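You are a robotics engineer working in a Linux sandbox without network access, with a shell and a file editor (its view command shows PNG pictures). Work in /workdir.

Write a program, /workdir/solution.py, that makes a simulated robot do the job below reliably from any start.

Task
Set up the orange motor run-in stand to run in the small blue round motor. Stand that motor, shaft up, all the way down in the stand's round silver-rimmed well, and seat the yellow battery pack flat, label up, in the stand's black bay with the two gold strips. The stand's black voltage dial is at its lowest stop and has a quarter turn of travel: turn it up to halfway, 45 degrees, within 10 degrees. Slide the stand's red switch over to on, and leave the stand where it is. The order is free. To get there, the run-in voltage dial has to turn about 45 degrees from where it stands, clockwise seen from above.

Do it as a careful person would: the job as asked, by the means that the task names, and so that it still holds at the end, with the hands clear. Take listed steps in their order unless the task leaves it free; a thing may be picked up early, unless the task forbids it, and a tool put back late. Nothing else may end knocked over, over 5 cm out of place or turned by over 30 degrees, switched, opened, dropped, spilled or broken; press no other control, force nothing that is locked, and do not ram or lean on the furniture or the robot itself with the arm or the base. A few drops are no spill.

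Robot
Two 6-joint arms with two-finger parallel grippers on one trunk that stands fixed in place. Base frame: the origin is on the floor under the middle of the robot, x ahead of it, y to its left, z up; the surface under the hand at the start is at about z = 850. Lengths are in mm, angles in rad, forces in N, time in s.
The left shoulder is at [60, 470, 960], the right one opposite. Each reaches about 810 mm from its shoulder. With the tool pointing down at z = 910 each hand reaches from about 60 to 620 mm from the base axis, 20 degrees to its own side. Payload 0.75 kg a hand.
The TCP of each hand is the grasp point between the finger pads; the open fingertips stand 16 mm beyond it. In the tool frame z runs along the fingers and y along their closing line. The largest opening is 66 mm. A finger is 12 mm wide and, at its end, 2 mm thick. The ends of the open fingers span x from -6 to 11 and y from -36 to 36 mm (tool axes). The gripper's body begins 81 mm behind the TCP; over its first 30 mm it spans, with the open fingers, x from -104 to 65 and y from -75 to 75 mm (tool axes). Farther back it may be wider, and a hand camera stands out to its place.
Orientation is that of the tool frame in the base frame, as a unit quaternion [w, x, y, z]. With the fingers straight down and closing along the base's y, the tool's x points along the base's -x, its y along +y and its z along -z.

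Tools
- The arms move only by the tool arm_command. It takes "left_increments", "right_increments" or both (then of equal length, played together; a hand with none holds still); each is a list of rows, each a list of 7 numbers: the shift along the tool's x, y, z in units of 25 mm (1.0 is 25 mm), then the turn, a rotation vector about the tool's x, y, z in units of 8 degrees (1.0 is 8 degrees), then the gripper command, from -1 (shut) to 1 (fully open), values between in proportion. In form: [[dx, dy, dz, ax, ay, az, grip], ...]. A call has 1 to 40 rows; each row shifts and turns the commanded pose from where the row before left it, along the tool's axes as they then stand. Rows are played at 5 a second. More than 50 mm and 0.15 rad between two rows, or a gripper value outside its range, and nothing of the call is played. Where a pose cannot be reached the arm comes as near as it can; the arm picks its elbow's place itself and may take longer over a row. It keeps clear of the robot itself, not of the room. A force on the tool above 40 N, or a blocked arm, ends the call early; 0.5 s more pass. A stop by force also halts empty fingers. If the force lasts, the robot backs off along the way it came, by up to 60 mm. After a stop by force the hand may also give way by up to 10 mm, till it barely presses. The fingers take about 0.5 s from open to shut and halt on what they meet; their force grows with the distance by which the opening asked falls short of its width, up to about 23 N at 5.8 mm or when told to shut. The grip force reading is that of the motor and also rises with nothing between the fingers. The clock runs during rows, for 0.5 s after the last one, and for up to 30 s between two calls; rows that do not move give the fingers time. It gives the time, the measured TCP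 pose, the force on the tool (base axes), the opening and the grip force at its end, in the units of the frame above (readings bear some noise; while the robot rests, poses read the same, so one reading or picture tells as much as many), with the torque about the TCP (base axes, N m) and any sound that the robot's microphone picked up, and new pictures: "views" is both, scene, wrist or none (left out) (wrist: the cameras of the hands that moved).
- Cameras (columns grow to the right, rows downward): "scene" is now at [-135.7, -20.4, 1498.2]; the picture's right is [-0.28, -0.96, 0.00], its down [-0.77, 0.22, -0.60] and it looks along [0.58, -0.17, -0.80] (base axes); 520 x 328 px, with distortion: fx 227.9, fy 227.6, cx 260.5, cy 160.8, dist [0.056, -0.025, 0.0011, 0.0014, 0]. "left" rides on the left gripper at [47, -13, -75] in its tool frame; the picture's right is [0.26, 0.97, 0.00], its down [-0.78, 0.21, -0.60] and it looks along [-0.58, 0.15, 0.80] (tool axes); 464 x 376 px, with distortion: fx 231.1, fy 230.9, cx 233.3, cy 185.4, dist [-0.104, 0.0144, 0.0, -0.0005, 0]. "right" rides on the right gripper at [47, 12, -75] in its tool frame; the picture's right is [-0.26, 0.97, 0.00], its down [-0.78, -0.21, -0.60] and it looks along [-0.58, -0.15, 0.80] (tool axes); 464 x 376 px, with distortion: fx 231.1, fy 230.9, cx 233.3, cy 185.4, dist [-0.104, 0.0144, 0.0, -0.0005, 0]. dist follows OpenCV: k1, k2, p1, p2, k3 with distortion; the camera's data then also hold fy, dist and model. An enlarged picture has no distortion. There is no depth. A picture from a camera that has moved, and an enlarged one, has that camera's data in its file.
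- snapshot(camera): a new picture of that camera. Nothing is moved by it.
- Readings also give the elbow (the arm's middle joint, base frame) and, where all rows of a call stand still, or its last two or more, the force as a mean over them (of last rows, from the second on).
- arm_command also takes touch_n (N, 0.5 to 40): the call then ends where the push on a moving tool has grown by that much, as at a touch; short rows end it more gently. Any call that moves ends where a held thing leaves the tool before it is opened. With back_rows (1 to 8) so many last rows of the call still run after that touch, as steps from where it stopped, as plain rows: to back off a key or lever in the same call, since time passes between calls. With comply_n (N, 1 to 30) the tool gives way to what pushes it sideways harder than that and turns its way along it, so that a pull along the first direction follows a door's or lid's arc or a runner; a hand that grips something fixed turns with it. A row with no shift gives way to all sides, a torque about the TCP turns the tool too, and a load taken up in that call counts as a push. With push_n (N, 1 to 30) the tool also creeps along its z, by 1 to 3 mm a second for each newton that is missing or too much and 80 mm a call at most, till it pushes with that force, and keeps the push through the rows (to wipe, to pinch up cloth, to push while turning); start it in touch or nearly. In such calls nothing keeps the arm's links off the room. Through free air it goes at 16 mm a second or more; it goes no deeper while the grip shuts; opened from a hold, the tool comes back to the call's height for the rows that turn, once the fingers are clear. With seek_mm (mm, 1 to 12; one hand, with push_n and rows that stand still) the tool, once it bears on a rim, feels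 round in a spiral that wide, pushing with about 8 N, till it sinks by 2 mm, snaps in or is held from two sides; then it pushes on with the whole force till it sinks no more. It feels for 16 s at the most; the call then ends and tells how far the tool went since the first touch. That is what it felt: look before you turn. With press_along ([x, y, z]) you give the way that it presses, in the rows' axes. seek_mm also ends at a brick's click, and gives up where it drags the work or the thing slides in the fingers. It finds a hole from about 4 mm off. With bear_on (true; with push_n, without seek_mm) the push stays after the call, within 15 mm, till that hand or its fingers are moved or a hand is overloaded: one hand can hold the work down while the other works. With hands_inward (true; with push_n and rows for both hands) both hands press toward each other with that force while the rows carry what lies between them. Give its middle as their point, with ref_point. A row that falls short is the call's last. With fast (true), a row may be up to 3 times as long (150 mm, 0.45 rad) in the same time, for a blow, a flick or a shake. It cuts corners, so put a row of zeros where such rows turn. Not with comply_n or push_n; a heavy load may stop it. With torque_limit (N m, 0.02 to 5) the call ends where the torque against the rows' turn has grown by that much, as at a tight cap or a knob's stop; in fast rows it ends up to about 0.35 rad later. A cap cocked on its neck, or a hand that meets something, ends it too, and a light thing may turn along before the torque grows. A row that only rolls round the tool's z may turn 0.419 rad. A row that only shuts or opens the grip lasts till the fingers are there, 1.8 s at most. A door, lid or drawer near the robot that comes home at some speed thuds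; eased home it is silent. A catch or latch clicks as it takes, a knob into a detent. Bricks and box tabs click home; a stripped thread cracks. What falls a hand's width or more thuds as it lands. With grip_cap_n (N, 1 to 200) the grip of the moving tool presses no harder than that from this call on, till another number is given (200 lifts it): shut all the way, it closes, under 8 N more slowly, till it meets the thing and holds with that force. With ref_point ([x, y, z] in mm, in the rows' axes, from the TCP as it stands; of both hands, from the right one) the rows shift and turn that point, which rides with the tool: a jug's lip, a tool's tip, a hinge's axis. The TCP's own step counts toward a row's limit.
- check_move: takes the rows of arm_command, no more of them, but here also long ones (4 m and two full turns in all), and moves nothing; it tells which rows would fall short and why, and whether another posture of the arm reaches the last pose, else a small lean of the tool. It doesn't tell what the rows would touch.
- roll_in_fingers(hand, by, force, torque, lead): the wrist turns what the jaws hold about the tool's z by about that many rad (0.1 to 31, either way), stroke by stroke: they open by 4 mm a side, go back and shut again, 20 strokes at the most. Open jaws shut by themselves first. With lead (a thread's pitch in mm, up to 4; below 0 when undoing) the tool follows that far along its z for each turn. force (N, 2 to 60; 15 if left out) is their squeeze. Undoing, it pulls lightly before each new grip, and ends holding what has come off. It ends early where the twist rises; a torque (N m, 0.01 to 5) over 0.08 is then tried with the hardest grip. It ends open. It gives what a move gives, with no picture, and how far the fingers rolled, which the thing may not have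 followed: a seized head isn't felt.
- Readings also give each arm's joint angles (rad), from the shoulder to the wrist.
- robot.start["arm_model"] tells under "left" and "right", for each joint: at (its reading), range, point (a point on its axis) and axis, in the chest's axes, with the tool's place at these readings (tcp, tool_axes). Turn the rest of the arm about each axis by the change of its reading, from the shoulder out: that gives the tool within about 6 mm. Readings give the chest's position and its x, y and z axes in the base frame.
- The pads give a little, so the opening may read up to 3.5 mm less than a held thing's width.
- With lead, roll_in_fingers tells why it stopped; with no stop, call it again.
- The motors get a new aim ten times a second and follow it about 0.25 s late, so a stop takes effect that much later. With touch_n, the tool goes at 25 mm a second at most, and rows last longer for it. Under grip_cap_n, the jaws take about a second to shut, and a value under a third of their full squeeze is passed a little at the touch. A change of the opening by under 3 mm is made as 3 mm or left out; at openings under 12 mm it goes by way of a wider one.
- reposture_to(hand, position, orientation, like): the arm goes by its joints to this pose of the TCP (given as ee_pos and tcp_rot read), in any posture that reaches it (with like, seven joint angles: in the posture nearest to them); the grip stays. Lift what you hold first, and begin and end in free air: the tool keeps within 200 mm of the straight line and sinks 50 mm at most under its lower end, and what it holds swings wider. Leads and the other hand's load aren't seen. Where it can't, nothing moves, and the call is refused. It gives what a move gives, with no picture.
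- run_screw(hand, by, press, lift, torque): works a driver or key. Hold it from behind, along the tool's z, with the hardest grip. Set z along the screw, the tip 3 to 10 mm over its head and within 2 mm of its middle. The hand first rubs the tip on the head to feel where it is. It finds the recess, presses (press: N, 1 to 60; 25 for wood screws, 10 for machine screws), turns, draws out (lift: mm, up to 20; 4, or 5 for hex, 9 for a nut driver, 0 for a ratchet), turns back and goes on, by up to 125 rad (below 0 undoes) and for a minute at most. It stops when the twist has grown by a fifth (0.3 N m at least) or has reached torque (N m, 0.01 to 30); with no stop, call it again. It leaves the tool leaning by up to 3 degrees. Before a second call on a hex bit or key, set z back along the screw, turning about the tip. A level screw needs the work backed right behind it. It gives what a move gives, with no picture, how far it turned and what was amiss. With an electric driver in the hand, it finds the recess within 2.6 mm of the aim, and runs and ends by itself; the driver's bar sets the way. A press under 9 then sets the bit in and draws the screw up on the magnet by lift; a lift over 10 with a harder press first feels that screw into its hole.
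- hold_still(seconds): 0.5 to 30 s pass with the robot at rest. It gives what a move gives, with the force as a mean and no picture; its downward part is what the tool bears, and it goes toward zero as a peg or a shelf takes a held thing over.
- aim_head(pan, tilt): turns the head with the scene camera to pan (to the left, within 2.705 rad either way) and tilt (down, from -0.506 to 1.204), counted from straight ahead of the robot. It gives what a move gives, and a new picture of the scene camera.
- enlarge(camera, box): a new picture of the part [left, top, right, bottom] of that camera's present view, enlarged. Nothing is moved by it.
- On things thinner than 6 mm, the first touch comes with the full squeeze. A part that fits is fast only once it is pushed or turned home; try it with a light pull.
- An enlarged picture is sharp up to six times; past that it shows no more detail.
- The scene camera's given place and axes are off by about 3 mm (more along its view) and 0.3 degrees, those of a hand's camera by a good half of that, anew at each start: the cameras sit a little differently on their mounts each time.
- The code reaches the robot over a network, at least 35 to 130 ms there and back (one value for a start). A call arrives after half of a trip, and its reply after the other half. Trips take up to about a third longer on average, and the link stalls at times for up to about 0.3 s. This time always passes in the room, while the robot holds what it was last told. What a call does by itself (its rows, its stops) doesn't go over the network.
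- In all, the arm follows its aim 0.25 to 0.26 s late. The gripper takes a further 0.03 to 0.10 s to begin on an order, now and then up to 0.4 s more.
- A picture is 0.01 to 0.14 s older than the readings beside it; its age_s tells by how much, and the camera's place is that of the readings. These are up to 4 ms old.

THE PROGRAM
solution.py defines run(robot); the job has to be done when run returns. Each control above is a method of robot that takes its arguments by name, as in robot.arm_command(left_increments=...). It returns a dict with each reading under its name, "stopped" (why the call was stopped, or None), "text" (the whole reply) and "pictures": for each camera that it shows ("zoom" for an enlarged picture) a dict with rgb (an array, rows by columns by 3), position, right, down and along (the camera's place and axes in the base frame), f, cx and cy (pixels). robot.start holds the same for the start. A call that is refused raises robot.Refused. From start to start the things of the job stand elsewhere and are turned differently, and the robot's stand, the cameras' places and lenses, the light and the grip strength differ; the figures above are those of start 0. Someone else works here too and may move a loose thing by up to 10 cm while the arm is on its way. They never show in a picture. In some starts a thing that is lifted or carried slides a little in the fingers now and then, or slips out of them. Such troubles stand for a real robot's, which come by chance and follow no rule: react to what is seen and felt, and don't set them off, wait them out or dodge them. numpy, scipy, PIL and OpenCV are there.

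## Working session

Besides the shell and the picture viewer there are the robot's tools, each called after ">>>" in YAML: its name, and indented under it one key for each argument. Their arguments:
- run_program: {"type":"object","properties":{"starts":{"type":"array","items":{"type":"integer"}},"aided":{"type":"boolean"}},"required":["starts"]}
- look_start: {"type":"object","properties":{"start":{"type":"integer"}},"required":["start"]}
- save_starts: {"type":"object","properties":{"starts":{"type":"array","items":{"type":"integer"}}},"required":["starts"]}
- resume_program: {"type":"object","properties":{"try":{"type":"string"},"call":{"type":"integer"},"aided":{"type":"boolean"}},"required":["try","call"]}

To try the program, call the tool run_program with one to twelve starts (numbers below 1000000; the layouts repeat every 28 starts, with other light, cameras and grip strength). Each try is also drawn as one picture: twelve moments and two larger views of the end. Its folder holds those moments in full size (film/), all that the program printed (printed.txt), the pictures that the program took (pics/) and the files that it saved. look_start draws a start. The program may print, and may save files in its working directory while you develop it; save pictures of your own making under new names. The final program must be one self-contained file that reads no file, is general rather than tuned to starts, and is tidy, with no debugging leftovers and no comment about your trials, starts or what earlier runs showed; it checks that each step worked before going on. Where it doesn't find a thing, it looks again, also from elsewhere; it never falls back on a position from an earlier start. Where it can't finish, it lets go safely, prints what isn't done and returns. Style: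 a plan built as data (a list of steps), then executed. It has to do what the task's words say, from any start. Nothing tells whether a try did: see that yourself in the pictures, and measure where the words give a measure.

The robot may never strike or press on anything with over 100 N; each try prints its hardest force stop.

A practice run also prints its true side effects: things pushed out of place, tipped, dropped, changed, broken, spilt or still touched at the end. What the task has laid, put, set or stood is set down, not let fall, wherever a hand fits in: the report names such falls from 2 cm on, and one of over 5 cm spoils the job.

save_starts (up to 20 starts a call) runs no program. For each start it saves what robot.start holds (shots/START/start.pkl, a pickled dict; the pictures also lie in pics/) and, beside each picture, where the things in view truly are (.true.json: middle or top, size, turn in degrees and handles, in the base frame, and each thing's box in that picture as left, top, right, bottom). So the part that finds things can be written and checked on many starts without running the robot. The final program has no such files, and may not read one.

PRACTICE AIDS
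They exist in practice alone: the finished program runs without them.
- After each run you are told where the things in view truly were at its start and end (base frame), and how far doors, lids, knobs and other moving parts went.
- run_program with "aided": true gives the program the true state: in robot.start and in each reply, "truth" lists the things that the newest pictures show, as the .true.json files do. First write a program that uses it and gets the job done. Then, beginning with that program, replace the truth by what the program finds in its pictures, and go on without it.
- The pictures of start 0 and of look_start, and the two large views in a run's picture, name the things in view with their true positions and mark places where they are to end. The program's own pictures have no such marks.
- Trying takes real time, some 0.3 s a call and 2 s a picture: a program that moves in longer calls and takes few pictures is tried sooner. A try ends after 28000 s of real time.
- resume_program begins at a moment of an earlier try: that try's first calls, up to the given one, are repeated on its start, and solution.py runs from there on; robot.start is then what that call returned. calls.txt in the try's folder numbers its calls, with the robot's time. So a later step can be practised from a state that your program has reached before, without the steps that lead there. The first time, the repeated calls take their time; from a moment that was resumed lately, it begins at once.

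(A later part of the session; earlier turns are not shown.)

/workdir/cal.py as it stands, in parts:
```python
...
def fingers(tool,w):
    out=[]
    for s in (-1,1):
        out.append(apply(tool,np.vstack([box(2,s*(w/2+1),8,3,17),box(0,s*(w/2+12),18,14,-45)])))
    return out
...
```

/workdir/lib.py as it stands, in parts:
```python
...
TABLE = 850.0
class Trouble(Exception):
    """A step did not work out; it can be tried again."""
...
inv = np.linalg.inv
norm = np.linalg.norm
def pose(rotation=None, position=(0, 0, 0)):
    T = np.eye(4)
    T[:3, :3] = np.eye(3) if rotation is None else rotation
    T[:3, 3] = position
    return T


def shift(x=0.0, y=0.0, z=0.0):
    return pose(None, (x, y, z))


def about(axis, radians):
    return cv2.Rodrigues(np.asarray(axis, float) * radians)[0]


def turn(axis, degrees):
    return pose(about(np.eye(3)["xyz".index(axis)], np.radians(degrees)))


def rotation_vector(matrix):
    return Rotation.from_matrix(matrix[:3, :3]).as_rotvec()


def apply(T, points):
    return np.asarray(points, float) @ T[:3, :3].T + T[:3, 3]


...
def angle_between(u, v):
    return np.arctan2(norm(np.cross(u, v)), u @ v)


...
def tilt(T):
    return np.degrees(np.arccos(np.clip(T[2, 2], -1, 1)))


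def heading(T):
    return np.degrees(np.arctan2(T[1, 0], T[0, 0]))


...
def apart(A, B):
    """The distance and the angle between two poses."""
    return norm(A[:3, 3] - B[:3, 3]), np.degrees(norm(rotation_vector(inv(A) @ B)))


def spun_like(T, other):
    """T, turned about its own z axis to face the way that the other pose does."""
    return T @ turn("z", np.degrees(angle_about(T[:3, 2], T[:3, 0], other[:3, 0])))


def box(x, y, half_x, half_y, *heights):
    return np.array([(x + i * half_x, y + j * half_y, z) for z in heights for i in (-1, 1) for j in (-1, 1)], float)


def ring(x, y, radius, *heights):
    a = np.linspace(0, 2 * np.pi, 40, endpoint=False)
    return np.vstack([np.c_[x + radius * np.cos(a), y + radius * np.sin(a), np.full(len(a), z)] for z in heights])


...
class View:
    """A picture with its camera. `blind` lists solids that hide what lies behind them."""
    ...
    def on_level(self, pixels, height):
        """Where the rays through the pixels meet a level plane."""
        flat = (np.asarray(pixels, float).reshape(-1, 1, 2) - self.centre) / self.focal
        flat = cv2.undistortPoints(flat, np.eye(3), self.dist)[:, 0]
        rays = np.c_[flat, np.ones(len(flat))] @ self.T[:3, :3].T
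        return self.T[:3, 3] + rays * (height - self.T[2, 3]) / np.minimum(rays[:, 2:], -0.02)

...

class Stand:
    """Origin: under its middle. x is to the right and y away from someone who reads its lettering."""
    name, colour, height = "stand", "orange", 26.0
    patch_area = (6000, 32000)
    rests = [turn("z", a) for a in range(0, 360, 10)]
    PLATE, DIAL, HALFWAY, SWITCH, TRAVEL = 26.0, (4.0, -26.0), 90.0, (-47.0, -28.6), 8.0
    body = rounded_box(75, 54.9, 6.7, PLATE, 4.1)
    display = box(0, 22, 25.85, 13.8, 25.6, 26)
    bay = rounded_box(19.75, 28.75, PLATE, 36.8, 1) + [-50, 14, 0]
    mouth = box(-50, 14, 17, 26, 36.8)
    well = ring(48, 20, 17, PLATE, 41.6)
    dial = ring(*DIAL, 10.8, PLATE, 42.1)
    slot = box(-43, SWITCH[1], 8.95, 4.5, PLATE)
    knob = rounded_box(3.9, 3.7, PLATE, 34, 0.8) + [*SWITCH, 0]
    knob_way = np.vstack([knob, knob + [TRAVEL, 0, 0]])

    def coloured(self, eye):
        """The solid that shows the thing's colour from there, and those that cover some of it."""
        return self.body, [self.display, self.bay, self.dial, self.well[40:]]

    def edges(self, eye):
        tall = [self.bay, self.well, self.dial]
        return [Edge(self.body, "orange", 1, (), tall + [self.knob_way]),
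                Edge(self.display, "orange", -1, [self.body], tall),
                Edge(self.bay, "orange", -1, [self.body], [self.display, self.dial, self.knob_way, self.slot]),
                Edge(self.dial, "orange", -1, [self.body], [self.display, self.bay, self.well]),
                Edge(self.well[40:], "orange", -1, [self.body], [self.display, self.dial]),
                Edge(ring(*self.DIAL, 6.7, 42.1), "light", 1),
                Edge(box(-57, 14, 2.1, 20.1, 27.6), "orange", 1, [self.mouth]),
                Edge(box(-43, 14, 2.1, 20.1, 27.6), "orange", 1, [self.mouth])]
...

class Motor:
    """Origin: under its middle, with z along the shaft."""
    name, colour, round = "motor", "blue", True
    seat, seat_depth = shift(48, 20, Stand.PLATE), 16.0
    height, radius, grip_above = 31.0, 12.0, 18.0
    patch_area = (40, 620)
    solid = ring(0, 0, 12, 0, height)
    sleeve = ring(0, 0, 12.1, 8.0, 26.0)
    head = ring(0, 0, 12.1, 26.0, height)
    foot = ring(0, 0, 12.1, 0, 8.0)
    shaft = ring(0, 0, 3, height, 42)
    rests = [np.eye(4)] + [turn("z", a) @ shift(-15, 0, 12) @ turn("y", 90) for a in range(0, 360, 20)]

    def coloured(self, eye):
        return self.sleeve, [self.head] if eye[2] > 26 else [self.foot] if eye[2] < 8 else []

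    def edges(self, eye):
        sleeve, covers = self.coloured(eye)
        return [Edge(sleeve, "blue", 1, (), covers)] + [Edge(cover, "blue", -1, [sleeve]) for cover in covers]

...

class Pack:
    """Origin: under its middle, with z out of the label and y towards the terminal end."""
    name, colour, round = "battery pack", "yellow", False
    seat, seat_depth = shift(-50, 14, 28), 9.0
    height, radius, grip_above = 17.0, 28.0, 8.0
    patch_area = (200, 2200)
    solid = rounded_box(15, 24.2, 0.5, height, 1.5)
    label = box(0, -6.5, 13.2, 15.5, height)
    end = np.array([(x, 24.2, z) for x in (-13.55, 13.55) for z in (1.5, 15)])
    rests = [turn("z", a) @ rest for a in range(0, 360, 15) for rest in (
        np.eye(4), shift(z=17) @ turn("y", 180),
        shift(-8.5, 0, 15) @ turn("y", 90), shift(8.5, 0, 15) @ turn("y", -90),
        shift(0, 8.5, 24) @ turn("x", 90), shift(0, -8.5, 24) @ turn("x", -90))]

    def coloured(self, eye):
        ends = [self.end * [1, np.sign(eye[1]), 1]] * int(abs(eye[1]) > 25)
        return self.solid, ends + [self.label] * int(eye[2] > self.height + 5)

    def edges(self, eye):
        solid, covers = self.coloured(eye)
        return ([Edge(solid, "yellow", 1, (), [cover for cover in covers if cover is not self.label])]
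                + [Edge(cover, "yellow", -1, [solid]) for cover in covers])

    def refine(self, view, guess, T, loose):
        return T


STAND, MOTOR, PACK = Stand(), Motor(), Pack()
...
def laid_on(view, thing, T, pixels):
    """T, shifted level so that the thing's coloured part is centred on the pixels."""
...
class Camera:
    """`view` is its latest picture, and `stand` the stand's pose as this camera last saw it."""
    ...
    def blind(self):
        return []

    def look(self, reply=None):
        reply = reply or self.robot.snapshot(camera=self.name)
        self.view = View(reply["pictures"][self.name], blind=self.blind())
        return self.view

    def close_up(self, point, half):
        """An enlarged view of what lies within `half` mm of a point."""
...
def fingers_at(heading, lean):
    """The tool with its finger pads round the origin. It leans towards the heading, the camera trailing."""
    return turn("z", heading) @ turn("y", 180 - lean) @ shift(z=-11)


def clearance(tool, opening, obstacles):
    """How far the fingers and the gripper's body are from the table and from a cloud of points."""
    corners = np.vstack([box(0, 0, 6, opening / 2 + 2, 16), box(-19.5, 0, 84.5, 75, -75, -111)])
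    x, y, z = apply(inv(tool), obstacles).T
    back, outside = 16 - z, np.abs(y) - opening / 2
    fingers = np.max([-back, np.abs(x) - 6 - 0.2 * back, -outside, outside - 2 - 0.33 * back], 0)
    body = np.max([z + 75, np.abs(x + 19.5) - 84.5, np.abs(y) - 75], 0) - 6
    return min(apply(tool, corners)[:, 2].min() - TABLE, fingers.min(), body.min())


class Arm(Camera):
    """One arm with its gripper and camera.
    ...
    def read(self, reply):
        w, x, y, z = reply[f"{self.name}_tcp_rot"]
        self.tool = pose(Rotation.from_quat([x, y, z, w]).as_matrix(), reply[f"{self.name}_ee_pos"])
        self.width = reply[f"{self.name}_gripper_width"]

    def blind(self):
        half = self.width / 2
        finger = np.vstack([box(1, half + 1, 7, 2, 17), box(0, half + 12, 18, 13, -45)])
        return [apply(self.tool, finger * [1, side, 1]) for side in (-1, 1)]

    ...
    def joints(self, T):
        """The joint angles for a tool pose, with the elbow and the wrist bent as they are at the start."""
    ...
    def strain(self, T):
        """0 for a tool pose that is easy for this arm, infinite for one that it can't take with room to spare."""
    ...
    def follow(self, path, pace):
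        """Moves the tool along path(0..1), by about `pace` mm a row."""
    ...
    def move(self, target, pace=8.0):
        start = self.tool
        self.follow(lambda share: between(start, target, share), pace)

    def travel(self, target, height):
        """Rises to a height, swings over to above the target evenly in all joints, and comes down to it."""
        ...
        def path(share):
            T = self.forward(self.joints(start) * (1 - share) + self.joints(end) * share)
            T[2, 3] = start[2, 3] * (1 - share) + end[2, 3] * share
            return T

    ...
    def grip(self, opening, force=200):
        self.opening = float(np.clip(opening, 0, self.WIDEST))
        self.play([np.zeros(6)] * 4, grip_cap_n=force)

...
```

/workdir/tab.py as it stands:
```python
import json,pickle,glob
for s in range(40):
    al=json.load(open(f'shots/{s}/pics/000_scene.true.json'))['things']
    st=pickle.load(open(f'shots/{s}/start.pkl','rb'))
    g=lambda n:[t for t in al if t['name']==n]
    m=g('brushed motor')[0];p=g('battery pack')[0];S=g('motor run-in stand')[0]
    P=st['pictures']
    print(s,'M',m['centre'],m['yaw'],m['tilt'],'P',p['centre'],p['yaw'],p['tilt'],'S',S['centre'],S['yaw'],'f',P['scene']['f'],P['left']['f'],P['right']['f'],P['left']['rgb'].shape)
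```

```bash
cd /workdir && python3 - <<'EOF'
s=open('src/b_models.py').read()
s=s.replace('''    knob_way = np.vstack([knob, knob + [TRAVEL, 0, 0]])
''','''    knob_way = np.vstack([knob, knob + [TRAVEL, 0, 0]])
    surface = np.vstack([[(x, y, 26) for x in range(-75, 76, 5) for y in range(-55, 56, 5)], well[40:], dial[40:],
                         [(x, y, 37) for x in (-70, -50, -30) for y in range(-15, 44, 4)]])

    def under(self, T, point, margin=0.0):
        """Whether the stand at T is under a point."""
        return bool((np.abs(apply(inv(T), point)[:2]) < np.array([75, 55]) + margin).all())
''')
s=s.replace('''    name, colour, round = "motor", "blue", True
    seat, seat_depth = shift(48, 20, Stand.PLATE), 16.0
    height, radius, grip_above = 31.0, 12.0, 18.0
''','''    name, colour, round = "motor", "blue", True
    seat, seat_depth, seat_rim = shift(48, 20, Stand.PLATE), 16.0, ring(48, 20, 14.2, 42)[::4]
    height, radius, grip_point = 31.0, 12.0, (0, 0, 25.5)
    spins = [turn("z", a) for a in range(0, 360, 15)]
''')
s=s.replace('''    seat, seat_depth = shift(-50, 14, 28), 9.0
    height, radius, grip_above = 17.0, 28.0, 8.0
''','''    seat, seat_depth, seat_rim = shift(-50, 14, 28), 9.0, Stand.mouth[[0, 2, 3, 1]]
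    height, radius, grip_point = 17.0, 28.0, (0, 0, 14.0)
    spins = [np.eye(4)]
''')
s+='''

def track(view, thing, guess, loose):
    """The pose of a thing near a guess. Where the outlines agree poorly, the fit begins anew from round about."""
    best, best_share = guess, 0.0
    for a, b in product((0, -4, 4), repeat=2):
        swing = view.T @ turn("x", a) @ turn("y", b) @ inv(view.T)
        T, share = fit(view, guess, thing.edges, (20, 14, 10, 6, 4, 3, 2), loose, swing @ guess)
        if share > best_share:
            best, best_share = T, share
        if best_share > 0.72:
            break
    if best_share < 0.35:
        raise Trouble(f"the {thing.name} isn't seen where it was expected")
    return thing.refine(view, guess, best, loose)


def near_walls(view, rim):
    """Those walls under a seat's rim that hide the lower part of what stands in the seat."""
    sides = zip(rim, np.roll(rim, -1, 0))
    return [np.array([a, b, a - (0, 0, 16), b - (0, 0, 16)]) for a, b in sides
            if np.cross(b - a, view.T[:3, 3] - a)[2] < 0]
'''
s=s.replace('''class Stand:
    """Origin''','''class Thing:
    """A model of something to be seen.

    `rests` are the poses in which it can lie on a level support, and `patch_area` bounds the patch of its colour.
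    `coloured(eye)` gives the solid that shows that colour and those that cover some of it, `edges(eye)` its outlines.
    """

    def refine(self, view, guess, T, loose):
        return T


class Stand(Thing):
    """Origin''')
s=s.replace('class Motor:','class Motor(Thing):').replace('class Pack:','class Pack(Thing):')
s=s.replace('''        """The solid that shows the thing's colour from there, and those that cover some of it."""
''','')
s=s.replace('''for cover in covers])

    def refine(self, view, guess, T, loose):
        return T
''','''for cover in covers])
''')
open('src/b_models.py','w').write(s)
s=open('src/c_arm.py').read()
s=s.replace('''    """How far the fingers and the gripper's body are from the table and from a cloud of points."""
    corners = np.vstack([box(0, 0, 6, opening / 2 + 2, 16), box(-19.5, 0, 84.5, 75, -75, -111)])
''','''    """How far the fingers and the gripper's body are from a cloud of points; 0 if they would touch the table."""
    corners = np.vstack([box(0, 0, 6, opening / 2 + 2, 16), box(-19.5, 0, 84.5, 75, -75, -111)])
    if apply(tool, corners)[:, 2].min() < TABLE + 2:
        return 0.0
''')
s=s.replace("return min(apply(tool, corners)[:, 2].min() - TABLE, fingers.min(), body.min())","return min(fingers.min(), body.min())")
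open('src/c_arm.py','w').write(s)
EOF
cat > src/d_job.py <<'EOF'


# ---------------------------------------------------------------- choosing how to hold and carry

LEANS = (-40, -35, -20, -10, 0, 10, 20, 25, 30, 35, 40, 50, 55)
RELAY_SPOTS = [(x, -112) for x in (-100, -50, 0, 50, 100)] + [(x, y) for x in (-135, 135) for y in (-55, 10)]
HOVER, CARRY_HEIGHT = 70.0, 95.0

# `grasp` is the tool's pose in the frame of the thing, and `width` that of the thing between the fingers.
Hold = namedtuple("Hold", "cost arm grasp width")
Carry = namedtuple("Carry", "cost hold goal")


def opening_for(width):
    return min(width + 26, Arm.WIDEST)


class Planner:
    """Weighs tool poses by reach, view and room, given the stand's pose and points on everything in the way."""

    def __init__(self, arms, stand, obstacles):
        self.arms, self.stand, self.obstacles = arms, stand, obstacles

    def effort(self, arm, tool, opening):
        if abs(tool[2, 1]) > 0.4 or tool[2, 2] > -0.5:
            return np.inf
        cost = ((np.degrees(np.arctan2(-tool[2, 0], -tool[2, 2])) - 20) / 30) ** 2
        cost += max(arm.strain(T) for T in (tool, tool @ shift(z=-HOVER), shift(z=55) @ tool))
        if cost == np.inf:
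            return cost
        if STAND.under(self.stand, tool[:3, 3], 10):
            cost += (np.degrees(angle_between(tool[:3, 1], -self.stand[:3, 0])) / 35) ** 2
            tool = shift(z=9) @ tool
        room = clearance(tool, opening, self.obstacles)
        return np.inf if room < 2 else cost + (max(12 - room, 0) / 6) ** 2

    def holds(self, thing, T):
        """The ways to take a thing that rests at T, the easiest first."""
        rest = max(thing.rests, key=lambda rest: round(rest[2, :3] @ T[2, :3], 6))
        x, y, z = apply(rest, thing.grip_point)
        headings = range(0, 360, 90 if not thing.round else 15 if tilt(rest) < 1 else 180)
        holds = []
        for direction, lean in product(headings, LEANS):
            grasp = inv(rest) @ shift(x, y, max(z, 12)) @ fingers_at(direction, lean)
            width = np.ptp(thing.solid @ grasp[:3, 1])
            holds += [Hold(self.effort(arm, T @ grasp, opening_for(width)) + (width > 40), arm, grasp, width)
                      for arm in self.arms]
        return sorted((hold for hold in holds if hold.cost < np.inf), key=lambda hold: hold.cost)

    def cheapest(self, thing, holds, goals):
        """The easiest carry with one of the holds to one of the goals, which are pairs of a pose and a cost."""
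        best = Carry(np.inf, None, None)
        for hold, (goal, cost), spin in product(holds, goals, thing.spins):
            if hold.cost + cost < best.cost:
                total = hold.cost + cost + self.effort(hold.arm, goal @ spin @ hold.grasp, opening_for(hold.width))
                if total < best.cost:
                    best = Carry(total, hold, goal @ spin)
        return best

    def next_carry(self, thing, T):
        """Straight to the seat if that is easy, else to a free spot on the table from where it is."""
        seat, holds = self.stand @ thing.seat, self.holds(thing, T)
        best = self.cheapest(thing, holds, [(seat, 0)])
        if best.cost > 6:
            spots = [shift(*spot) for spot in apply(self.stand, [(x, y, 0) for x, y in RELAY_SPOTS])]
            spots += [] if STAND.under(self.stand, T[:3, 3]) else [shift(*T[:2, 3], TABLE)]
            spots = [spot for spot in spots if norm(self.obstacles[:, :2] - spot[:2, 3], axis=1).min() > 42]
            upright = [spot @ rest for spot in spots for rest in thing.rests if tilt(rest) < 1]
            seating = self.holds(thing, seat)[:6]
            relays = [(goal, 4 + self.cheapest(thing, seating, [(goal, 0)]).cost) for goal in upright]
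            relays.sort(key=lambda relay: relay[1])
            best = min(best, self.cheapest(thing, holds, relays), key=lambda carry: carry.cost)
            if best.cost == np.inf:
                best = self.cheapest(thing, holds, [(spot @ rest, tilt(rest) / 10)
                                                    for spot in spots[:5] for rest in thing.rests])
        if best.cost == np.inf:
            raise Trouble(f"no hand can take the {thing.name} as it lies")
        return best

    def hold_on_stand(self, point, directions, opening, sweep=0.0):
        """The easiest hold round a point of the stand that can also be turned by `sweep` about it."""
        holds = []
        for arm, direction, lean in product(self.arms, directions, range(15, 45, 5)):
            grasps = [shift(*point) @ fingers_at(direction + turned, lean) for turned in (0, sweep)]
            cost = sum(self.effort(arm, self.stand @ grasp, opening) for grasp in grasps)
            holds.append(Hold(cost, arm, grasps[0], opening))
        hold = min(holds, key=lambda hold: hold.cost)
        if hold.cost == np.inf:
            raise Trouble("no hand can get at that part of the stand")
        return hold


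# ---------------------------------------------------------------- the job

class Job:
    def __init__(self, robot):
        self.robot = robot
        self.head = Camera(robot, "scene")
        self.arms = [Arm(robot, side) for side in ("left", "right")]
        self.stand = None
        self.seated = set()
        self.clutter = []

    # Finding things

    def park(self, but=None):
        for arm in self.arms:
            if arm is not but:
                arm.park()

    def lookouts(self):
        """Yields cameras with a new picture of the table: the head turned a few ways, then each hand."""
        self.park()
        for pan, down in ((0.0, 0.9), (0.4, 0.8), (-0.4, 0.8)):
            self.head.look(self.robot.aim_head(pan=pan, tilt=down))
            yield self.head
        for arm in self.arms:
            x, y, _ = arm.points[1]
            arm.travel(shift(x + 370, y * 0.25, TABLE + 170) @ fingers_at(-50 * np.sign(y), 25), 170)
            arm.look()
            yield arm
            arm.park()

    def within_reach(self, place):
        return any(place[0] > arm.points[1][0] and norm(place - arm.points[1]) < 760 for arm in self.arms)

    def sighting(self, camera, thing, place, half):
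        """How well a close-up of a place shows the thing, and its pose there."""
        level = TABLE + STAND.PLATE * (thing is not STAND and STAND.under(self.stand, place, -8))
        view = camera.close_up(place, half)
        patches = view.patches(thing.colour, place[2], *thing.patch_area)
        sightings = [recognise(view, thing, *patch, level) for patch in patches if norm(patch[0] - place) < half / 2]
        return max(sightings, key=lambda sighting: sighting[0], default=(0.0, None))

    def find_stand(self):
        for camera in self.lookouts():
            patches = camera.view.patches(STAND.colour, TABLE + STAND.PLATE, *STAND.patch_area)
            for place, _ in sorted(patches, key=lambda patch: np.ptp(patch[1], axis=0).max()):
                score, T = self.sighting(camera, STAND, place, 100) if self.within_reach(place) else (0.0, None)
                if score > 0.6:
                    self.stand = camera.stand = T
                    return camera
        raise Trouble("the stand wasn't found")

    def find(self, thing):
        """The pose of a loose thing. Other coloured things near it are noted as clutter."""
        best_score, best = 0.0, None
        for camera in self.lookouts():
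            views = [camera.close_up(self.stand[:3, 3] * [1, 0, 1] + [-20, y, 0], 210) for y in (230, -230)]
            places = [place for view in views
                      for place, _ in view.patches(thing.colour, TABLE + thing.height / 2, *thing.patch_area)]
            places = [place for k, place in enumerate(places)
                      if self.within_reach(place) and all(norm(place - other) > 20 for other in places[:k])]
            for place in sorted(places, key=lambda place: STAND.under(self.stand, place, 10)):
                score, T = self.sighting(camera, thing, place, 60)
                if score > best_score:
                    best_score, best = score, T
                if best_score > 0.75:
                    break
            if best_score > 0.6:
                middle = apply(best, (0, 0, thing.height / 2))
                self.clutter = [point for view in views for _, pixels in view.patches("any", TABLE, 40, np.inf)
                                for point in view.on_level(pixels[::5], TABLE + 10) + (0, 0, 10)
                                if norm(point - middle) > thing.radius + 18 and not STAND.under(self.stand, point, 30)]
                return best
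        raise Trouble(f"the {thing.name} wasn't found")

    def planner(self):
        seated = [apply(self.stand @ thing.seat, thing.solid) for thing in self.seated]
        obstacles = np.vstack([apply(self.stand, STAND.surface), *seated, *self.clutter])
        return Planner(self.arms, self.stand, obstacles)

    def see_stand(self, camera, covers=()):
        """Finds the stand in the camera's latest picture, where `covers` hide some of it."""
        first = camera.stand is None
        guess = self.stand if first else camera.stand
        seated = [apply(guess @ thing.seat, thing.solid) for thing in self.seated]
        camera.view.blind = camera.blind() + seated + list(covers)
        camera.stand = track(camera.view, STAND, guess, (15, 15, 5, 5) if first else (3, 3, 1, 1))
        return camera.stand

    def see(self, camera, thing, guess, loose, in_seat=False):
        """A loose thing's pose from a close-up."""
        view = camera.close_up(apply(guess, (0, 0, thing.height / 2)), thing.radius + 18)
        if in_seat:
            view.blind += near_walls(view, apply(camera.stand, thing.seat_rim))
        return track(view, thing, guess, loose)

    def see_load(self, arm, in_seat=False):
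        """Looks at what the hand holds, which may have slid in the fingers; gives its pose."""
        thing, hold = arm.load
        if arm.width < hold.width - 5:
            raise Trouble(f"the {thing.name} has slipped out of the fingers")
        arm.look()
        T = self.see(arm, thing, arm.tool @ inv(hold.grasp), (3, 3, 4, 4), in_seat)
        arm.load = thing, hold._replace(grasp=inv(T) @ arm.tool)
        return T

    # Moving things

    def hover(self, arm, tool, opening):
        self.park(but=arm)
        arm.opening = opening
        arm.stand = None
        arm.travel(tool @ shift(z=-HOVER), CARRY_HEIGHT)
        arm.look()

    def close_in(self, arm, grasp, measure, tolerance):
        """Brings the tool to a grasp along its own axis; `measure` gives the frame of the grasp from a new look."""
        target = measure() @ grasp
        for gap in (36, 14, 0):
            for _ in range(5):
                arm.move(target @ shift(z=-gap), 7)
                arm.look()
                target = measure() @ grasp
                off = (inv(target) @ arm.tool)[:3, 3] + (0, 0, gap)
                if norm(off[:2]) < tolerance + gap / 12 and abs(off[2]) < tolerance + gap / 4:
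                    break
            else:
                raise Trouble("the hand doesn't settle where it should")

    def pick(self, thing, T, hold):
        arm = hold.arm
        self.hover(arm, T @ hold.grasp, opening_for(hold.width))
        middle = apply(T, (0, 0, thing.height / 2))
        patches = arm.view.patches(thing.colour, middle[2], *thing.patch_area)
        patch = min(patches, key=lambda patch: norm(patch[0] - middle), default=None)
        if patch is None or norm(patch[0] - middle) > 45:
            raise Trouble(f"the {thing.name} is no longer where it was seen")
        seen = laid_on(arm.view, thing, T, patch[1])

        def measure():
            nonlocal seen
            seen = self.see(arm, thing, seen, (8, 8, 3, 6))
            if apart(seen, T)[1] > 20:
                raise Trouble(f"the {thing.name} no longer lies as it was seen")
            return seen

        self.close_in(arm, hold.grasp, measure, 1.5)
        taken = arm.tool
        arm.grip(0)
        if abs(arm.width - hold.width + 1) > 4:
            raise Trouble(f"the fingers missed the {thing.name}")
        grasp = inv(seen) @ taken
        arm.load = thing, hold._replace(grasp=grasp @ shift(y=inv(grasp)[1, 3] + inv(grasp)[1, 2] * thing.height / 2))
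        arm.move(shift(z=30) @ arm.tool, 6)
        self.see_load(arm)

    def offset(self, arm, goal, in_seat=False):
        """The pose of the load in the frame of its goal on the stand."""
        T = self.see_load(arm, in_seat)
        stand = self.see_stand(arm, [apply(T, arm.load[0].solid)])
        return inv(stand @ goal) @ T

    def steer(self, arm, goal, off, height, pace):
        """Moves the load from an offset to a height over its goal. A slight slant isn't worth a turn of the wrist."""
        thing, hold = arm.load
        aim = spun_like(np.eye(4), off) if thing.round else np.eye(4)
        aim = pose(off[:3, :3]) if apart(off, aim)[1] < thing.slant else aim
        arm.move(arm.stand @ goal @ shift(z=height) @ aim @ hold.grasp, pace)

    def line_up(self, arm, goal, off, height, tolerance):
        for _ in range(8):
            self.steer(arm, goal, off, height, 7)
            off = self.offset(arm, goal)
            if norm(off[:2, 3]) < tolerance and off[2, 3] < height + 4 and tilt(off) < 5:
                break
        return off

    def insert(self, arm, goal):
        thing, hold = arm.load
        arm.stand = None
        arm.travel(self.stand @ goal @ shift(z=thing.seat_depth + 40) @ hold.grasp, CARRY_HEIGHT)
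        off = self.offset(arm, goal)
        off = self.line_up(arm, goal, off, thing.seat_depth + 20, 3.0)
        for _ in range(4):
            off = self.line_up(arm, goal, off, thing.seat_depth + 5, 0.7)
            for height in (thing.seat_depth - 4, -1.5, -2.5):
                self.steer(arm, goal, off, height, 3)
                off = self.offset(arm, goal, in_seat=True)
                if off[2, 3] < thing.drop and norm(off[:2, 3]) < 3.5:
                    return self.release(arm)
                if off[2, 3] > thing.seat_depth - 2:
                    break
            arm.move(shift(z=thing.seat_depth + 8 - off[2, 3]) @ arm.tool, 4)
            off = self.offset(arm, goal)
        raise Trouble(f"the {thing.name} doesn't go into its seat")

    def put_down(self, arm, goal):
        """Lowers the load onto the table till the tool no longer follows."""
        grasp = arm.load[1].grasp
        arm.travel(shift(z=25) @ goal @ grasp, CARRY_HEIGHT)
        if arm.width > arm.load[1].width - 5:
            arm.move(shift(z=9) @ goal @ grasp, 5)
            for _ in range(7):
                before = arm.tool[2, 3]
                arm.move(shift(z=-3) @ arm.tool, 3)
                if before - arm.tool[2, 3] < 1.3:
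                    break
        self.release(arm)

    def release(self, arm):
        arm.grip(opening_for(arm.width))
        arm.load = None
        arm.move(arm.tool @ shift(z=-HOVER), 7)

    def let_go(self):
        """After trouble: what is still held is set down on the table, and the hands draw back."""
        for arm in self.arms:
            if arm.load and arm.width > arm.load[1].width - 5:
                thing, hold = arm.load
                spots = [(self.stand @ shift(x, y) @ turn("z", a), 0) for x, y in RELAY_SPOTS for a in (0, 90, 180, 270)]
                carry = self.planner().cheapest(thing, [hold], spots)
                if carry.hold:
                    self.put_down(arm, carry.goal)
            if not arm.parked:
                arm.grip(max(arm.opening, opening_for(arm.width)))
                arm.load = None
                arm.park()
        self.stand = None

    # The steps; each gives the arm whose camera is left looking at the result

    def install(self, thing):
        self.seated.discard(thing)
        for _ in range(5):
            T = self.find(thing)
            _, hold, goal = self.planner().next_carry(thing, T)
            self.pick(thing, T, hold)
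            if STAND.under(self.stand, goal[:3, 3]):
                self.insert(hold.arm, inv(self.stand) @ goal)
                self.seated.add(thing)
                return hold.arm
            self.put_down(hold.arm, goal)
        raise Trouble(f"the {thing.name} didn't get to its seat")

    def set_dial(self):
        hold = self.planner().hold_on_stand((*STAND.DIAL, 38.5), range(45, 181, 15), 44, -45)
        arm = hold.arm
        self.hover(arm, self.stand @ hold.grasp, hold.width)
        self.see_stand(arm)
        for _ in range(3):
            way = STAND.HALFWAY - self.pointer(arm)
            if abs(way) < 3:
                break
            grasp = shift(*STAND.DIAL) @ turn("z", -22.5 - way / 2) @ inv(shift(*STAND.DIAL)) @ hold.grasp
            self.close_in(arm, grasp, lambda: self.see_stand(arm), 1.2)
            arm.grip(0, 14)
            if arm.width < 15:
                raise Trouble("the fingers missed the dial")
            pivot, start = arm.stand @ shift(*STAND.DIAL), arm.tool
            arm.follow(lambda share: pivot @ turn("z", share * way) @ inv(pivot) @ start, 9)
            self.release(arm)
            arm.look()
            self.see_stand(arm)
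        return arm

    def switch_on(self):
        """The open fingers are centred just past the on position; as they shut, one of them slides the switch."""
        x, y = STAND.SWITCH
        hold = self.planner().hold_on_stand((x + STAND.TRAVEL, y, 35.5), [90], 36)
        arm = hold.arm
        self.hover(arm, self.stand @ hold.grasp, hold.width)
        self.see_stand(arm)
        for beyond in (1.0, 2.5, 4.0):
            if self.slider(arm) > STAND.TRAVEL - 0.9:
                break
            self.close_in(arm, shift(beyond) @ hold.grasp, lambda: self.see_stand(arm), 1.0)
            arm.grip(0, 14)
            arm.grip(hold.width)
            arm.move(arm.tool @ shift(z=-HOVER), 7)
            arm.look()
            self.see_stand(arm)
        return arm

    # The checks; each needs the stand's pose from the camera's latest picture

    def pointer(self, camera):
        return STAND.pointer(camera.close_up(apply(camera.stand, (*STAND.DIAL, 42)), 30), camera.stand)

    def slider(self, camera):
        return STAND.slider(camera.close_up(apply(camera.stand, (*STAND.SWITCH, 30)), 30), camera.stand)

    def is_seated(self, camera, thing):
        seat = camera.stand @ thing.seat
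        off = inv(seat) @ self.see(camera, thing, seat, (1.5, 8, 6, 4), in_seat=True)
        return norm(off[:2, 3]) < 4 and abs(off[2, 3]) < 3.5 and tilt(off) < 7

    def dial_is_halfway(self, camera):
        return abs(self.pointer(camera) - STAND.HALFWAY) < 7

    def switch_is_on(self, camera):
        return self.slider(camera) > STAND.TRAVEL - 1.5


# ---------------------------------------------------------------- the plan

Step = namedtuple("Step", "goal do check arguments", defaults=((),))

PLAN = [
    Step("the motor stands in the well", Job.install, Job.is_seated, (MOTOR,)),
    Step("the battery pack lies in the bay", Job.install, Job.is_seated, (PACK,)),
    Step("the dial is at halfway", Job.set_dial, Job.dial_is_halfway),
    Step("the switch is on", Job.switch_on, Job.switch_is_on),
]
TRIES, ROUNDS = 5, 2


def carry_out(job, step):
    """Does a step and checks it with the hand's camera; after trouble it lets go and begins the step anew."""
    for _ in range(TRIES):
        try:
            if job.stand is None:
                job.find_stand()
            arm = step.do(job, *step.arguments)
            arm.look()
            job.see_stand(arm)
            if step.check(job, arm, *step.arguments):
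                return
            raise Trouble("the check failed")
        except (Trouble, job.robot.Refused) as trouble:
            print(f"Trouble before {step.goal}: {trouble}")
        try:
            job.let_go()
        except (Trouble, job.robot.Refused) as trouble:
            print(f"Trouble in letting go: {trouble}")


def still_undone(job):
    """The steps that don't hold when looked at with the hands clear."""
    undone, camera = [], None
    for step in PLAN:
        try:
            camera = camera or job.find_stand()
            if not step.check(job, camera, *step.arguments):
                undone.append(step)
        except (Trouble, job.robot.Refused):
            undone.append(step)
    return undone


def run(robot):
    job, undone = Job(robot), PLAN
    for _ in range(ROUNDS):
        for step in undone:
            carry_out(job, step)
        undone = still_undone(job)
        if not undone:
            print("Done: " + ", ".join(step.goal for step in PLAN) + ".")
            return
    print("Not done: " + ", ".join(step.goal for step in undone) + ".")
EOF
python3 - <<'EOF'
s=open('/workdir/src/b_models.py').read()
s=s.replace('''    spins = [turn("z", a) for a in range(0, 360, 15)]
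''','''    spins, slant, drop = [turn("z", a) for a in range(0, 360, 15)], 3.0, 2.0
''').replace('''    spins = [np.eye(4)]
''','''    spins, slant, drop = [np.eye(4)], 1.5, 3.5
''')
open('/workdir/src/b_models.py','w').write(s)
EOF
cat > src/z_dev.py <<'EOF'


# ======== development only
import pickle as _pk, os as _os, time as _time
np.set_printoptions(precision=1, suppress=True, linewidth=200)
_LOG = []; _N = [0]; _last = {}; _F = [None]
def _p(*a):
    print(*a, file=_F[0], flush=True)
def _d(T):
    return f"{T[:3,3]} rv{np.degrees(rotation_vector(T))}"
class _Robot:
    def __init__(s, r): s._r = r; s.start = r.start; s.Refused = r.Refused; s.n = 0
    def __getattr__(s, k):
        def f(**kw):
            s.n += 1; _N[0] = s.n
            r = getattr(s._r, k)(**kw); _last['r'] = r
            if r.get('stopped'): _p(f"[{s.n}] STOPPED", r['stopped'])
            for line in r['text'].split('\n'):
                if 'sound' in line or 'hear' in line or 'short' in line: _p(f"[{s.n}] TEXT", line)
            return r
        return f
_vinit = View.__init__
def _vi(s, picture, gains=None, blind=()):
    _vinit(s, picture, gains, blind); s.picture = picture; s.n = _N[0]
View.__init__ = _vi
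def _rec(kind, view, **kw):
    pic = dict(view.picture); pic['rgb'] = cv2.imencode('.png', pic['rgb'])[1]
    _LOG.append(dict(kind=kind, n=view.n, picture=pic, gains=view.gains, blind=list(view.blind), truth=_last['r'].get('truth'), **kw))
_fit = fit; _shares = []
def fit(*a, **k):
    T, sh = _fit(*a, **k); _shares.append(round(sh, 2)); return T, sh
_track = track
def track(view, thing, guess, loose):
    _shares.clear(); T = None
    try:
        T = _track(view, thing, guess, loose); return T
    finally:
        _rec('track', view, thing=thing.name, guess=guess, loose=loose, T=T)
        _p(f"[{view.n}]   track {thing.name[:7]}", _shares if len(_shares) < 4 else f"max {max(_shares)} of {len(_shares)}", 'FAIL' if T is None else f"{T[:3,3]} tilt {tilt(T):.1f} hd {heading(T):.1f} d {T[:3,3]-guess[:3,3]}")
_recog = recognise
def recognise(view, thing, *a):
    s, T = _recog(view, thing, *a); _rec('recognise', view, thing=thing.name, T=T, score=s)
    _p(f"[{view.n}]   recognise {thing.name} {s:.2f} {T[:3,3]} tilt {tilt(T):.0f} hd {heading(T):.0f}"); return s, T
_follow = Arm.follow
def _fo(s, path, pace):
    A = s.tool; B = path(1.0); _follow(s, path, pace); r = _last['r']
    _p(f"[{_N[0]}] t{r['t']:.0f} {s.name[0]} move {B[:3,3]-A[:3,3]} {apart(A,B)[1]:.1f}deg err {s.tool[:3,3]-B[:3,3]} {apart(s.tool,B)[1]:.1f}deg F {np.array(r[s.name+'_force']).round()} w {s.width}")
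    _LOG.append(dict(kind='move', n=_N[0], side=s.name, q0=s.joints(A), want=s.joints(B), q=s.joints(s.tool), aim=s.joints(s.aim), tool=s.tool, force=r[s.name+'_force']))
Arm.follow = _fo
def _wrap(cls, name, show):
    old = getattr(cls, name)
    def f(s, *a, **k):
        out = old(s, *a, **k); _p(f"[{_N[0]}] {name}", show(s, out, *a)); return out
    setattr(cls, name, f)
def _hd(T): return f"hd {heading(T @ turn('z', -90)) + 0:.0f}" if 0 else f"hd {np.degrees(np.arctan2(-T[0,1], T[1,1])):.0f} lean {np.degrees(np.arctan2(-T[2,0], -T[2,2])):.0f}"
_wrap(Arm, 'grip', lambda s, o, *a: f"{a} w {s.width} f {_last['r'][s.name+'_grip_force']} F {_last['r'][s.name+'_force']}")
_wrap(Job, 'offset', lambda s, o, *a: _d(o) + " in hand " + str(inv(a[0].load[1].grasp)[:3,3]))
_wrap(Job, 'pointer', lambda s, o, *a: round(o, 1))
_wrap(Job, 'slider', lambda s, o, *a: round(o, 1))
_wrap(Planner, 'next_carry', lambda s, o, th, T: f"{o.cost:.1f} {o.hold.arm.name} {_hd(T @ o.hold.grasp)} -> {o.goal[:3,3]} {_hd(o.goal @ o.hold.grasp)} w {o.hold.width:.0f}")
_wrap(Planner, 'hold_on_stand', lambda s, o, *a: f"{o.cost:.1f} {o.arm.name} {_hd(s.stand @ o.grasp)}")
_see = Job.see
def _se(s, camera, thing, guess, loose, in_seat=False):
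    T = _see(s, camera, thing, guess, loose, in_seat); _LOG[-1]['stand'] = camera.stand; _LOG[-1]['tool'] = getattr(camera, 'tool', None)
    if loose[0] == 1.5: _p("    seated?", camera.name, _d(inv(camera.stand @ thing.seat) @ T))
    return T
Job.see = _se
_run = run; _print = print
def print(*a, **k):
    _print(*a, **k)
    if 'file' not in k: _print(f"[{_N[0]}] !!!", *a, file=_F[0], flush=True)
def run(robot):
    _F[0] = open('dev.txt', 'w'); t0 = _time.process_time()
    try: _run(_Robot(robot))
    finally:
        _print('calls', _N[0], 't', _last['r']['t'], 'cpu', round(_time.process_time() - t0)); _pk.dump(_LOG, open('log.pkl', 'wb'))
EOF
cat > build.sh <<'EOF'
cd /workdir
cat src/a_vision.py src/b_models.py src/c_arm.py src/d_job.py > lib.py
if [ "$1" = final ]; then cp lib.py solution.py; else cat lib.py src/z_dev.py > solution.py; fi
python3 -c "import solution"
EOF
sh build.sh
cat > t5.py <<'EOF'
import pickle,time,json,sys
from lib import *
np.set_printoptions(precision=0,suppress=True,linewidth=200)
def hd(T): return f"hd {np.degrees(np.arctan2(-T[0,1], T[1,1])):.0f} ln {np.degrees(np.arctan2(-T[2,0], -T[2,2])):.0f}"
import subprocess,re
rows=subprocess.run(['python3','tab.py'],capture_output=True,text=True).stdout.split('\n')[:28]
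for k,l in enumerate(rows):
    v=[float(x) for x in re.findall(r'-?\d+\.\d+',l)]
    class R: start=pickle.load(open(f'shots/{k}/start.pkl','rb'))
    j=Job(R); j.stand=shift(v[8],v[9],TABLE)@turn('z',v[11])
    out=f"{k} S{v[8:10]} "; t0=time.time()
    for th,T in ((MOTOR,shift(v[0],v[1],TABLE)),(PACK,shift(v[4],v[5],TABLE)@turn('z',v[7]))):
        for i in range(3):
            c=j.planner().next_carry(th,T)
            out+=f"| {th.name[0]} {c.cost:.1f} {c.hold.arm.name[0]} {hd(T@c.hold.grasp)}>{hd(c.goal@c.hold.grasp).split()[1]}{' W' if c.hold.width>40 else ''} "
            T=c.goal
            if STAND.under(j.stand,T[:3,3]): break
            out+=f"@{T[:2,3]}"
        j.seated.add(th)
    h=j.planner().hold_on_stand((*STAND.DIAL, 38.5), range(45, 181, 15), 44, -45); out+=f"| d {h.cost:.1f} {h.arm.name[0]} {hd(j.stand@h.grasp)}"
    h=j.planner().hold_on_stand((-39,-28.6, 35.5), [90], 36); out+=f"| s {h.cost:.1f} {h.arm.name[0]} {hd(j.stand@h.grasp)}"
    print(out,'%.0fs'%(time.time()-t0))
EOF
python3 t5.py
```

```text
0 S[400.0, -50.0] | m 0.1 r hd -0 ln 20>-0 | b 2.5 l hd 150 ln 20>-0 | d 1.2 r hd 30 ln 25| s 1.2 r hd -0 ln 35 2s
1 S[400.0, -50.0] | m 0.1 r hd 30 ln 20>-0 | b 1.6 l hd 37 ln 35>-0 | d 1.2 r hd 30 ln 25| s 1.2 r hd -0 ln 35 1s
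2 S[400.0, -50.0] | m 0.1 r hd -0 ln 20>-0 | b 1.6 l hd -92 ln 30>-0 | d 1.2 r hd 30 ln 25| s 1.2 r hd -0 ln 35 2s
3 S[400.0, -50.0] | m 0.1 r hd -0 ln 20>-0 | b 3.2 l hd -176 ln 20>-0 | d 1.2 r hd 30 ln 25| s 1.2 r hd -0 ln 35 2s
4 S[400.0, -100.0] | m 0.1 r hd -0 ln 20>-0 | b 4.7 l hd -36 ln 20>-75 @[288.   0.]| b 0.7 r hd 105 ln 25>-0 | d 1.0 r hd 30 ln 20| s 1.0 r hd -0 ln 30 2s
5 S[400.0, -50.0] | m 0.1 r hd 30 ln 20>-0 | b 5.6 l hd -46 ln 20>30 @[273. 117.]| b 1.6 l hd -150 ln 35>-0 | d 1.2 r hd 30 ln 25| s 1.2 r hd -0 ln 35 2s
6 S[450.0, -50.0] | m 0.4 r hd 105 ln 25>0 | b 2.4 l hd 28 ln 35>-0 | d 1.6 r hd 30 ln 30| s 1.9 r hd -0 ln 35 1s
7 S[450.0, 0.0] | m 0.9 r hd 90 ln 30>15 | b 1.7 l hd -40 ln 20>-0 | d 2.9 r hd 45 ln 30| s 1.2 l hd -0 ln 35 1s
8 S[400.0, -50.0] | m 0.1 r hd -0 ln 20>-0 | b 1.6 l hd 10 ln 30>-0 | d 1.2 r hd 30 ln 25| s 1.2 r hd -0 ln 35 2s
9 S[400.0, -50.0] | m 0.1 r hd -0 ln 20>-0 | b 2.0 l hd 165 ln 25>-0 | d 1.2 r hd 30 ln 25| s 1.2 r hd -0 ln 35 2s
10 S[400.0, -50.0] | m 0.1 r hd -0 ln 20>-0 | b 1.6 l hd -90 ln 35>-0 | d 1.2 r hd 30 ln 25| s 1.2 r hd -0 ln 35 2s
11 S[400.0, -50.0] | m 0.1 r hd -0 ln 20>-0 | b 1.6 l hd -143 ln 35>-0 | d 1.2 r hd 30 ln 25| s 1.2 r hd -0 ln 35 2s
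12 S[400.0, -50.0] | m 0.1 r hd -0 ln 20>-0 | b 2.2 l hd -49 ln 20>-0 | d 1.2 r hd 30 ln 25| s 1.2 r hd -0 ln 35 2s
13 S[450.0, 0.0] | m 0.9 r hd -90 ln 30>15 | b 1.2 l hd -58 ln 30>-0 | d 2.9 r hd 45 ln 30| s 1.2 l hd -0 ln 35 2s
14 S[450.0, 0.0] | m 0.9 r hd 150 ln 30>15 | b 5.6 l hd -55 ln 20>-150 @[338. 100.]| b 1.2 l hd 30 ln 30>-0 | d 2.9 r hd 45 ln 30| s 1.2 l hd -0 ln 35 2s
15 S[400.0, -50.0] | m 0.1 r hd -0 ln 20>-0 | b 1.6 r hd 50 ln 30>-0 | d 1.2 r hd 30 ln 25| s 1.2 r hd -0 ln 35 2s
16 S[400.0, -50.0] | m 0.1 r hd -60 ln 20>0 | b 1.9 l hd -71 ln 25>-0 | d 1.2 r hd 30 ln 25| s 1.2 r hd -0 ln 35 2s
17 S[400.0, -50.0] | m 0.1 r hd -15 ln 20>0 | b 1.6 l hd -111 ln 35>-0 | d 1.2 r hd 30 ln 25| s 1.2 r hd -0 ln 35 2s
18 S[400.0, -50.0] | m 0.1 r hd -0 ln 20>-0 | b 1.6 l hd 26 ln 35>-0 | d 1.2 r hd 30 ln 25| s 1.2 r hd -0 ln 35 2s
19 S[400.0, -100.0] | m 0.1 r hd 75 ln 20>0 | b 4.7 l hd -24 ln 20>-75 @[288.   0.]| b 0.7 r hd 105 ln 25>-0 | d 1.0 r hd 30 ln 20| s 1.0 r hd -0 ln 30 2s
20 S[450.0, -100.0] | m 0.1 r hd 105 ln 20>0 | b 6.9 r hd 24 ln 35>-60 @[ 338. -200.]| b 1.2 r hd 120 ln 30>-0 | d 1.0 r hd 30 ln 25| s 1.0 r hd -0 ln 35 2s
21 S[450.0, -50.0] | m 0.4 r hd 105 ln 25>0 | b 6.4 l hd -62 ln 20>-105 @[338.  50.]| b 2.4 l hd -105 ln 35>-0 | d 1.6 r hd 30 ln 30| s 1.9 r hd -0 ln 35 3s
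22 S[400.0, -50.0] | m 0.1 r hd -0 ln 20>-0 | b 3.3 l hd -164 ln 20>-0 | d 1.2 r hd 30 ln 25| s 1.2 r hd -0 ln 35 2s
23 S[400.0, -50.0] | m 0.1 r hd -15 ln 20>0 | b 1.6 l hd 27 ln 35>-0 | d 1.2 r hd 30 ln 25| s 1.2 r hd -0 ln 35 2s
24 S[400.0, -50.0] | m 0.1 r hd -0 ln 20>-0 | b 2.9 l hd 60 ln 25>-0 | d 1.2 r hd 30 ln 25| s 1.2 r hd -0 ln 35 2s
25 S[400.0, -50.0] | m 0.1 r hd -0 ln 20>-0 | b 1.9 l hd -66 ln 25>-0 | d 1.2 r hd 30 ln 25| s 1.2 r hd -0 ln 35 2s
26 S[450.0, -100.0] | m 0.1 r hd 15 ln 20>0 | b 5.6 l hd -111 ln 55>-0 | d 1.0 r hd 30 ln 25| s 1.0 r hd -0 ln 35 1s
27 S[400.0, -100.0] | m 0.1 r hd -0 ln 20>-0 | b 0.7 r hd 26 ln 25>-0 | d 1.0 r hd 30 ln 20| s 1.0 r hd -0 ln 30 1s
```

```bash
cd /workdir && sed -i 's|cost = ((np.degrees(np.arctan2(-tool\[2, 0\], -tool\[2, 2\])) - 20) / 30) \*\* 2|cost = ((np.degrees(np.arctan2(-tool[2, 0], -tool[2, 2])) - 18) / 22) ** 4|' src/d_job.py && sed -i 's/TRIES, ROUNDS = 5, 2/TRIES, ROUNDS = 2, 1/' src/d_job.py && sh build.sh && grep -n "22) \*\* 4" solution.py
```

```text
685:        cost = ((np.degrees(np.arctan2(-tool[2, 0], -tool[2, 2])) - 18) / 22) ** 4
```

>>> run_program:
  starts: [0]
  aided: true

```text
start 0: the program crashed; ended at 268 s after 255 calls; force stops 0; side effects: none; picture: runs/009_start0/film.png
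truly, at the start (base frame, mm): brushed motor middle [441.0, -320.0, 866.0], turned 177.0 degrees; run-in stand motor well top [420.0, -98.0, 876.0], turned -90.0 degrees; battery pack middle [268.0, 102.0, 858.0], turned 60.0 degrees; run-in stand pack bay top [414.0, 0.0, 878.0], turned -90.0 degrees; run-in voltage dial middle [374.0, -54.0, 884.0], turned to 0.0 degrees (shut 0.0, open 90.0); run-in stand switch middle [372.0, -3.0, 880.0], slid to 0.0 (shut 0.0, open 8.0); motor run-in stand middle [400.0, -50.0, 871.0], turned -90.0 degrees; battery pack middle [515.0, -80.0, 858.0], turned -10.0 degrees; battery pack middle [520.0, -350.0, 858.0], turned -20.0 degrees; charger mode dial middle [620.0, -220.0, 894.0], turned to 0.0 degrees (shut 0.0, open 90.0); battery pack middle [580.0, -50.0, 858.0], turned -82.0 degrees; charger start key middle [622.0, -258.0, 888.0], slid to -0.0 (shut 0.0, open 2.0); brushed motor middle [590.0, 80.0, 866.0], turned -90.0 degrees; pack charger middle [640.0, -210.0, 873.0], turned -90.0 degrees; cross wrench middle [615.0, 221.0, 854.0], turned -104.0 degrees
truly, at the end (base frame, mm): brushed motor middle [243.0, -176.0, 866.0], turned -164.0 degrees; run-in stand motor well top [419.0, -100.0, 876.0], turned -90.0 degrees; battery pack middle [413.0, -2.0, 886.0], turned -90.0 degrees; run-in stand pack bay top [413.0, -2.0, 878.0], turned -90.0 degrees; run-in voltage dial middle [373.0, -56.0, 884.0], turned to 43.4 degrees (shut 0.0, open 90.0); run-in stand switch middle [371.0, -13.0, 880.0], slid to 8.0 (shut 0.0, open 8.0); battery pack middle [520.0, -350.0, 858.0], turned -20.0 degrees; ribbed front wheel middle [540.0, 400.0, 877.0], turned 0.0 degrees; front suspension arm middle [538.0, 437.0, 875.0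], turned to -0.1 degrees (shut -2.0, open 11.0); front suspension arm middle [536.0, 514.0, 875.0], turned to -0.1 degrees (shut -2.0, open 11.0); ribbed front wheel middle [538.0, 548.0, 877.0], turned -3.0 degrees
truly, parts that move: run-in voltage dial turns from 0 (shut) to 90 (open) degrees: 0 at the start, 0 to 43.4 on the way, 43.4 at the end; run-in stand switch slides from 0 (shut) to 8 (open) mm: 0 at the start, 0 to 8 on the way, 8 at the end; charger mode dial turns from 0 (shut) to 90 (open) degrees: 0 at the start, 0 to 0 on the way, 0 at the end; charger start key slides from 0 (shut) to 2 (open) mm: -0 at the start, -0 to -0 on the way, -0 at the end; front suspension arm turns from -2 (shut) to 11 (open) degrees: -0.1 at the start, -0.1 to -0.1 on the way, -0.1 at the end; front suspension arm turns from -2 (shut) to 11 (open) degrees: -0.1 at the start, -0.1 to -0.1 on the way, -0.1 at the end; tie rod slides from -7 (shut) to 7 (open) mm: -0 at the start, -0 to -0 on the way, -0 at the end; steering knuckle turns from -25 (shut) to 25 (open) degrees: -0 at the start, -0 to -0 on the way, -0 at the end
Trouble before the motor stands in the well: the motor doesn't go into its seat
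Trouble before the motor stands in the well: the motor isn't seen where it was expected
Trouble before the battery pack lies in the bay: the hand doesn't settle where it should
Not done: the motor stands in the well.
Traceback (most recent call last):
  File "solution.py", line 1185, in run
    _print('calls', _N[0], 't', _last['r']['t'], 'cpu', round(_time.process_time() - t0)); _pk.dump(_LOG, open('log.pkl', 'wb'))
                                ~~~~~~~~~~^^^^^
KeyError: 't'
```

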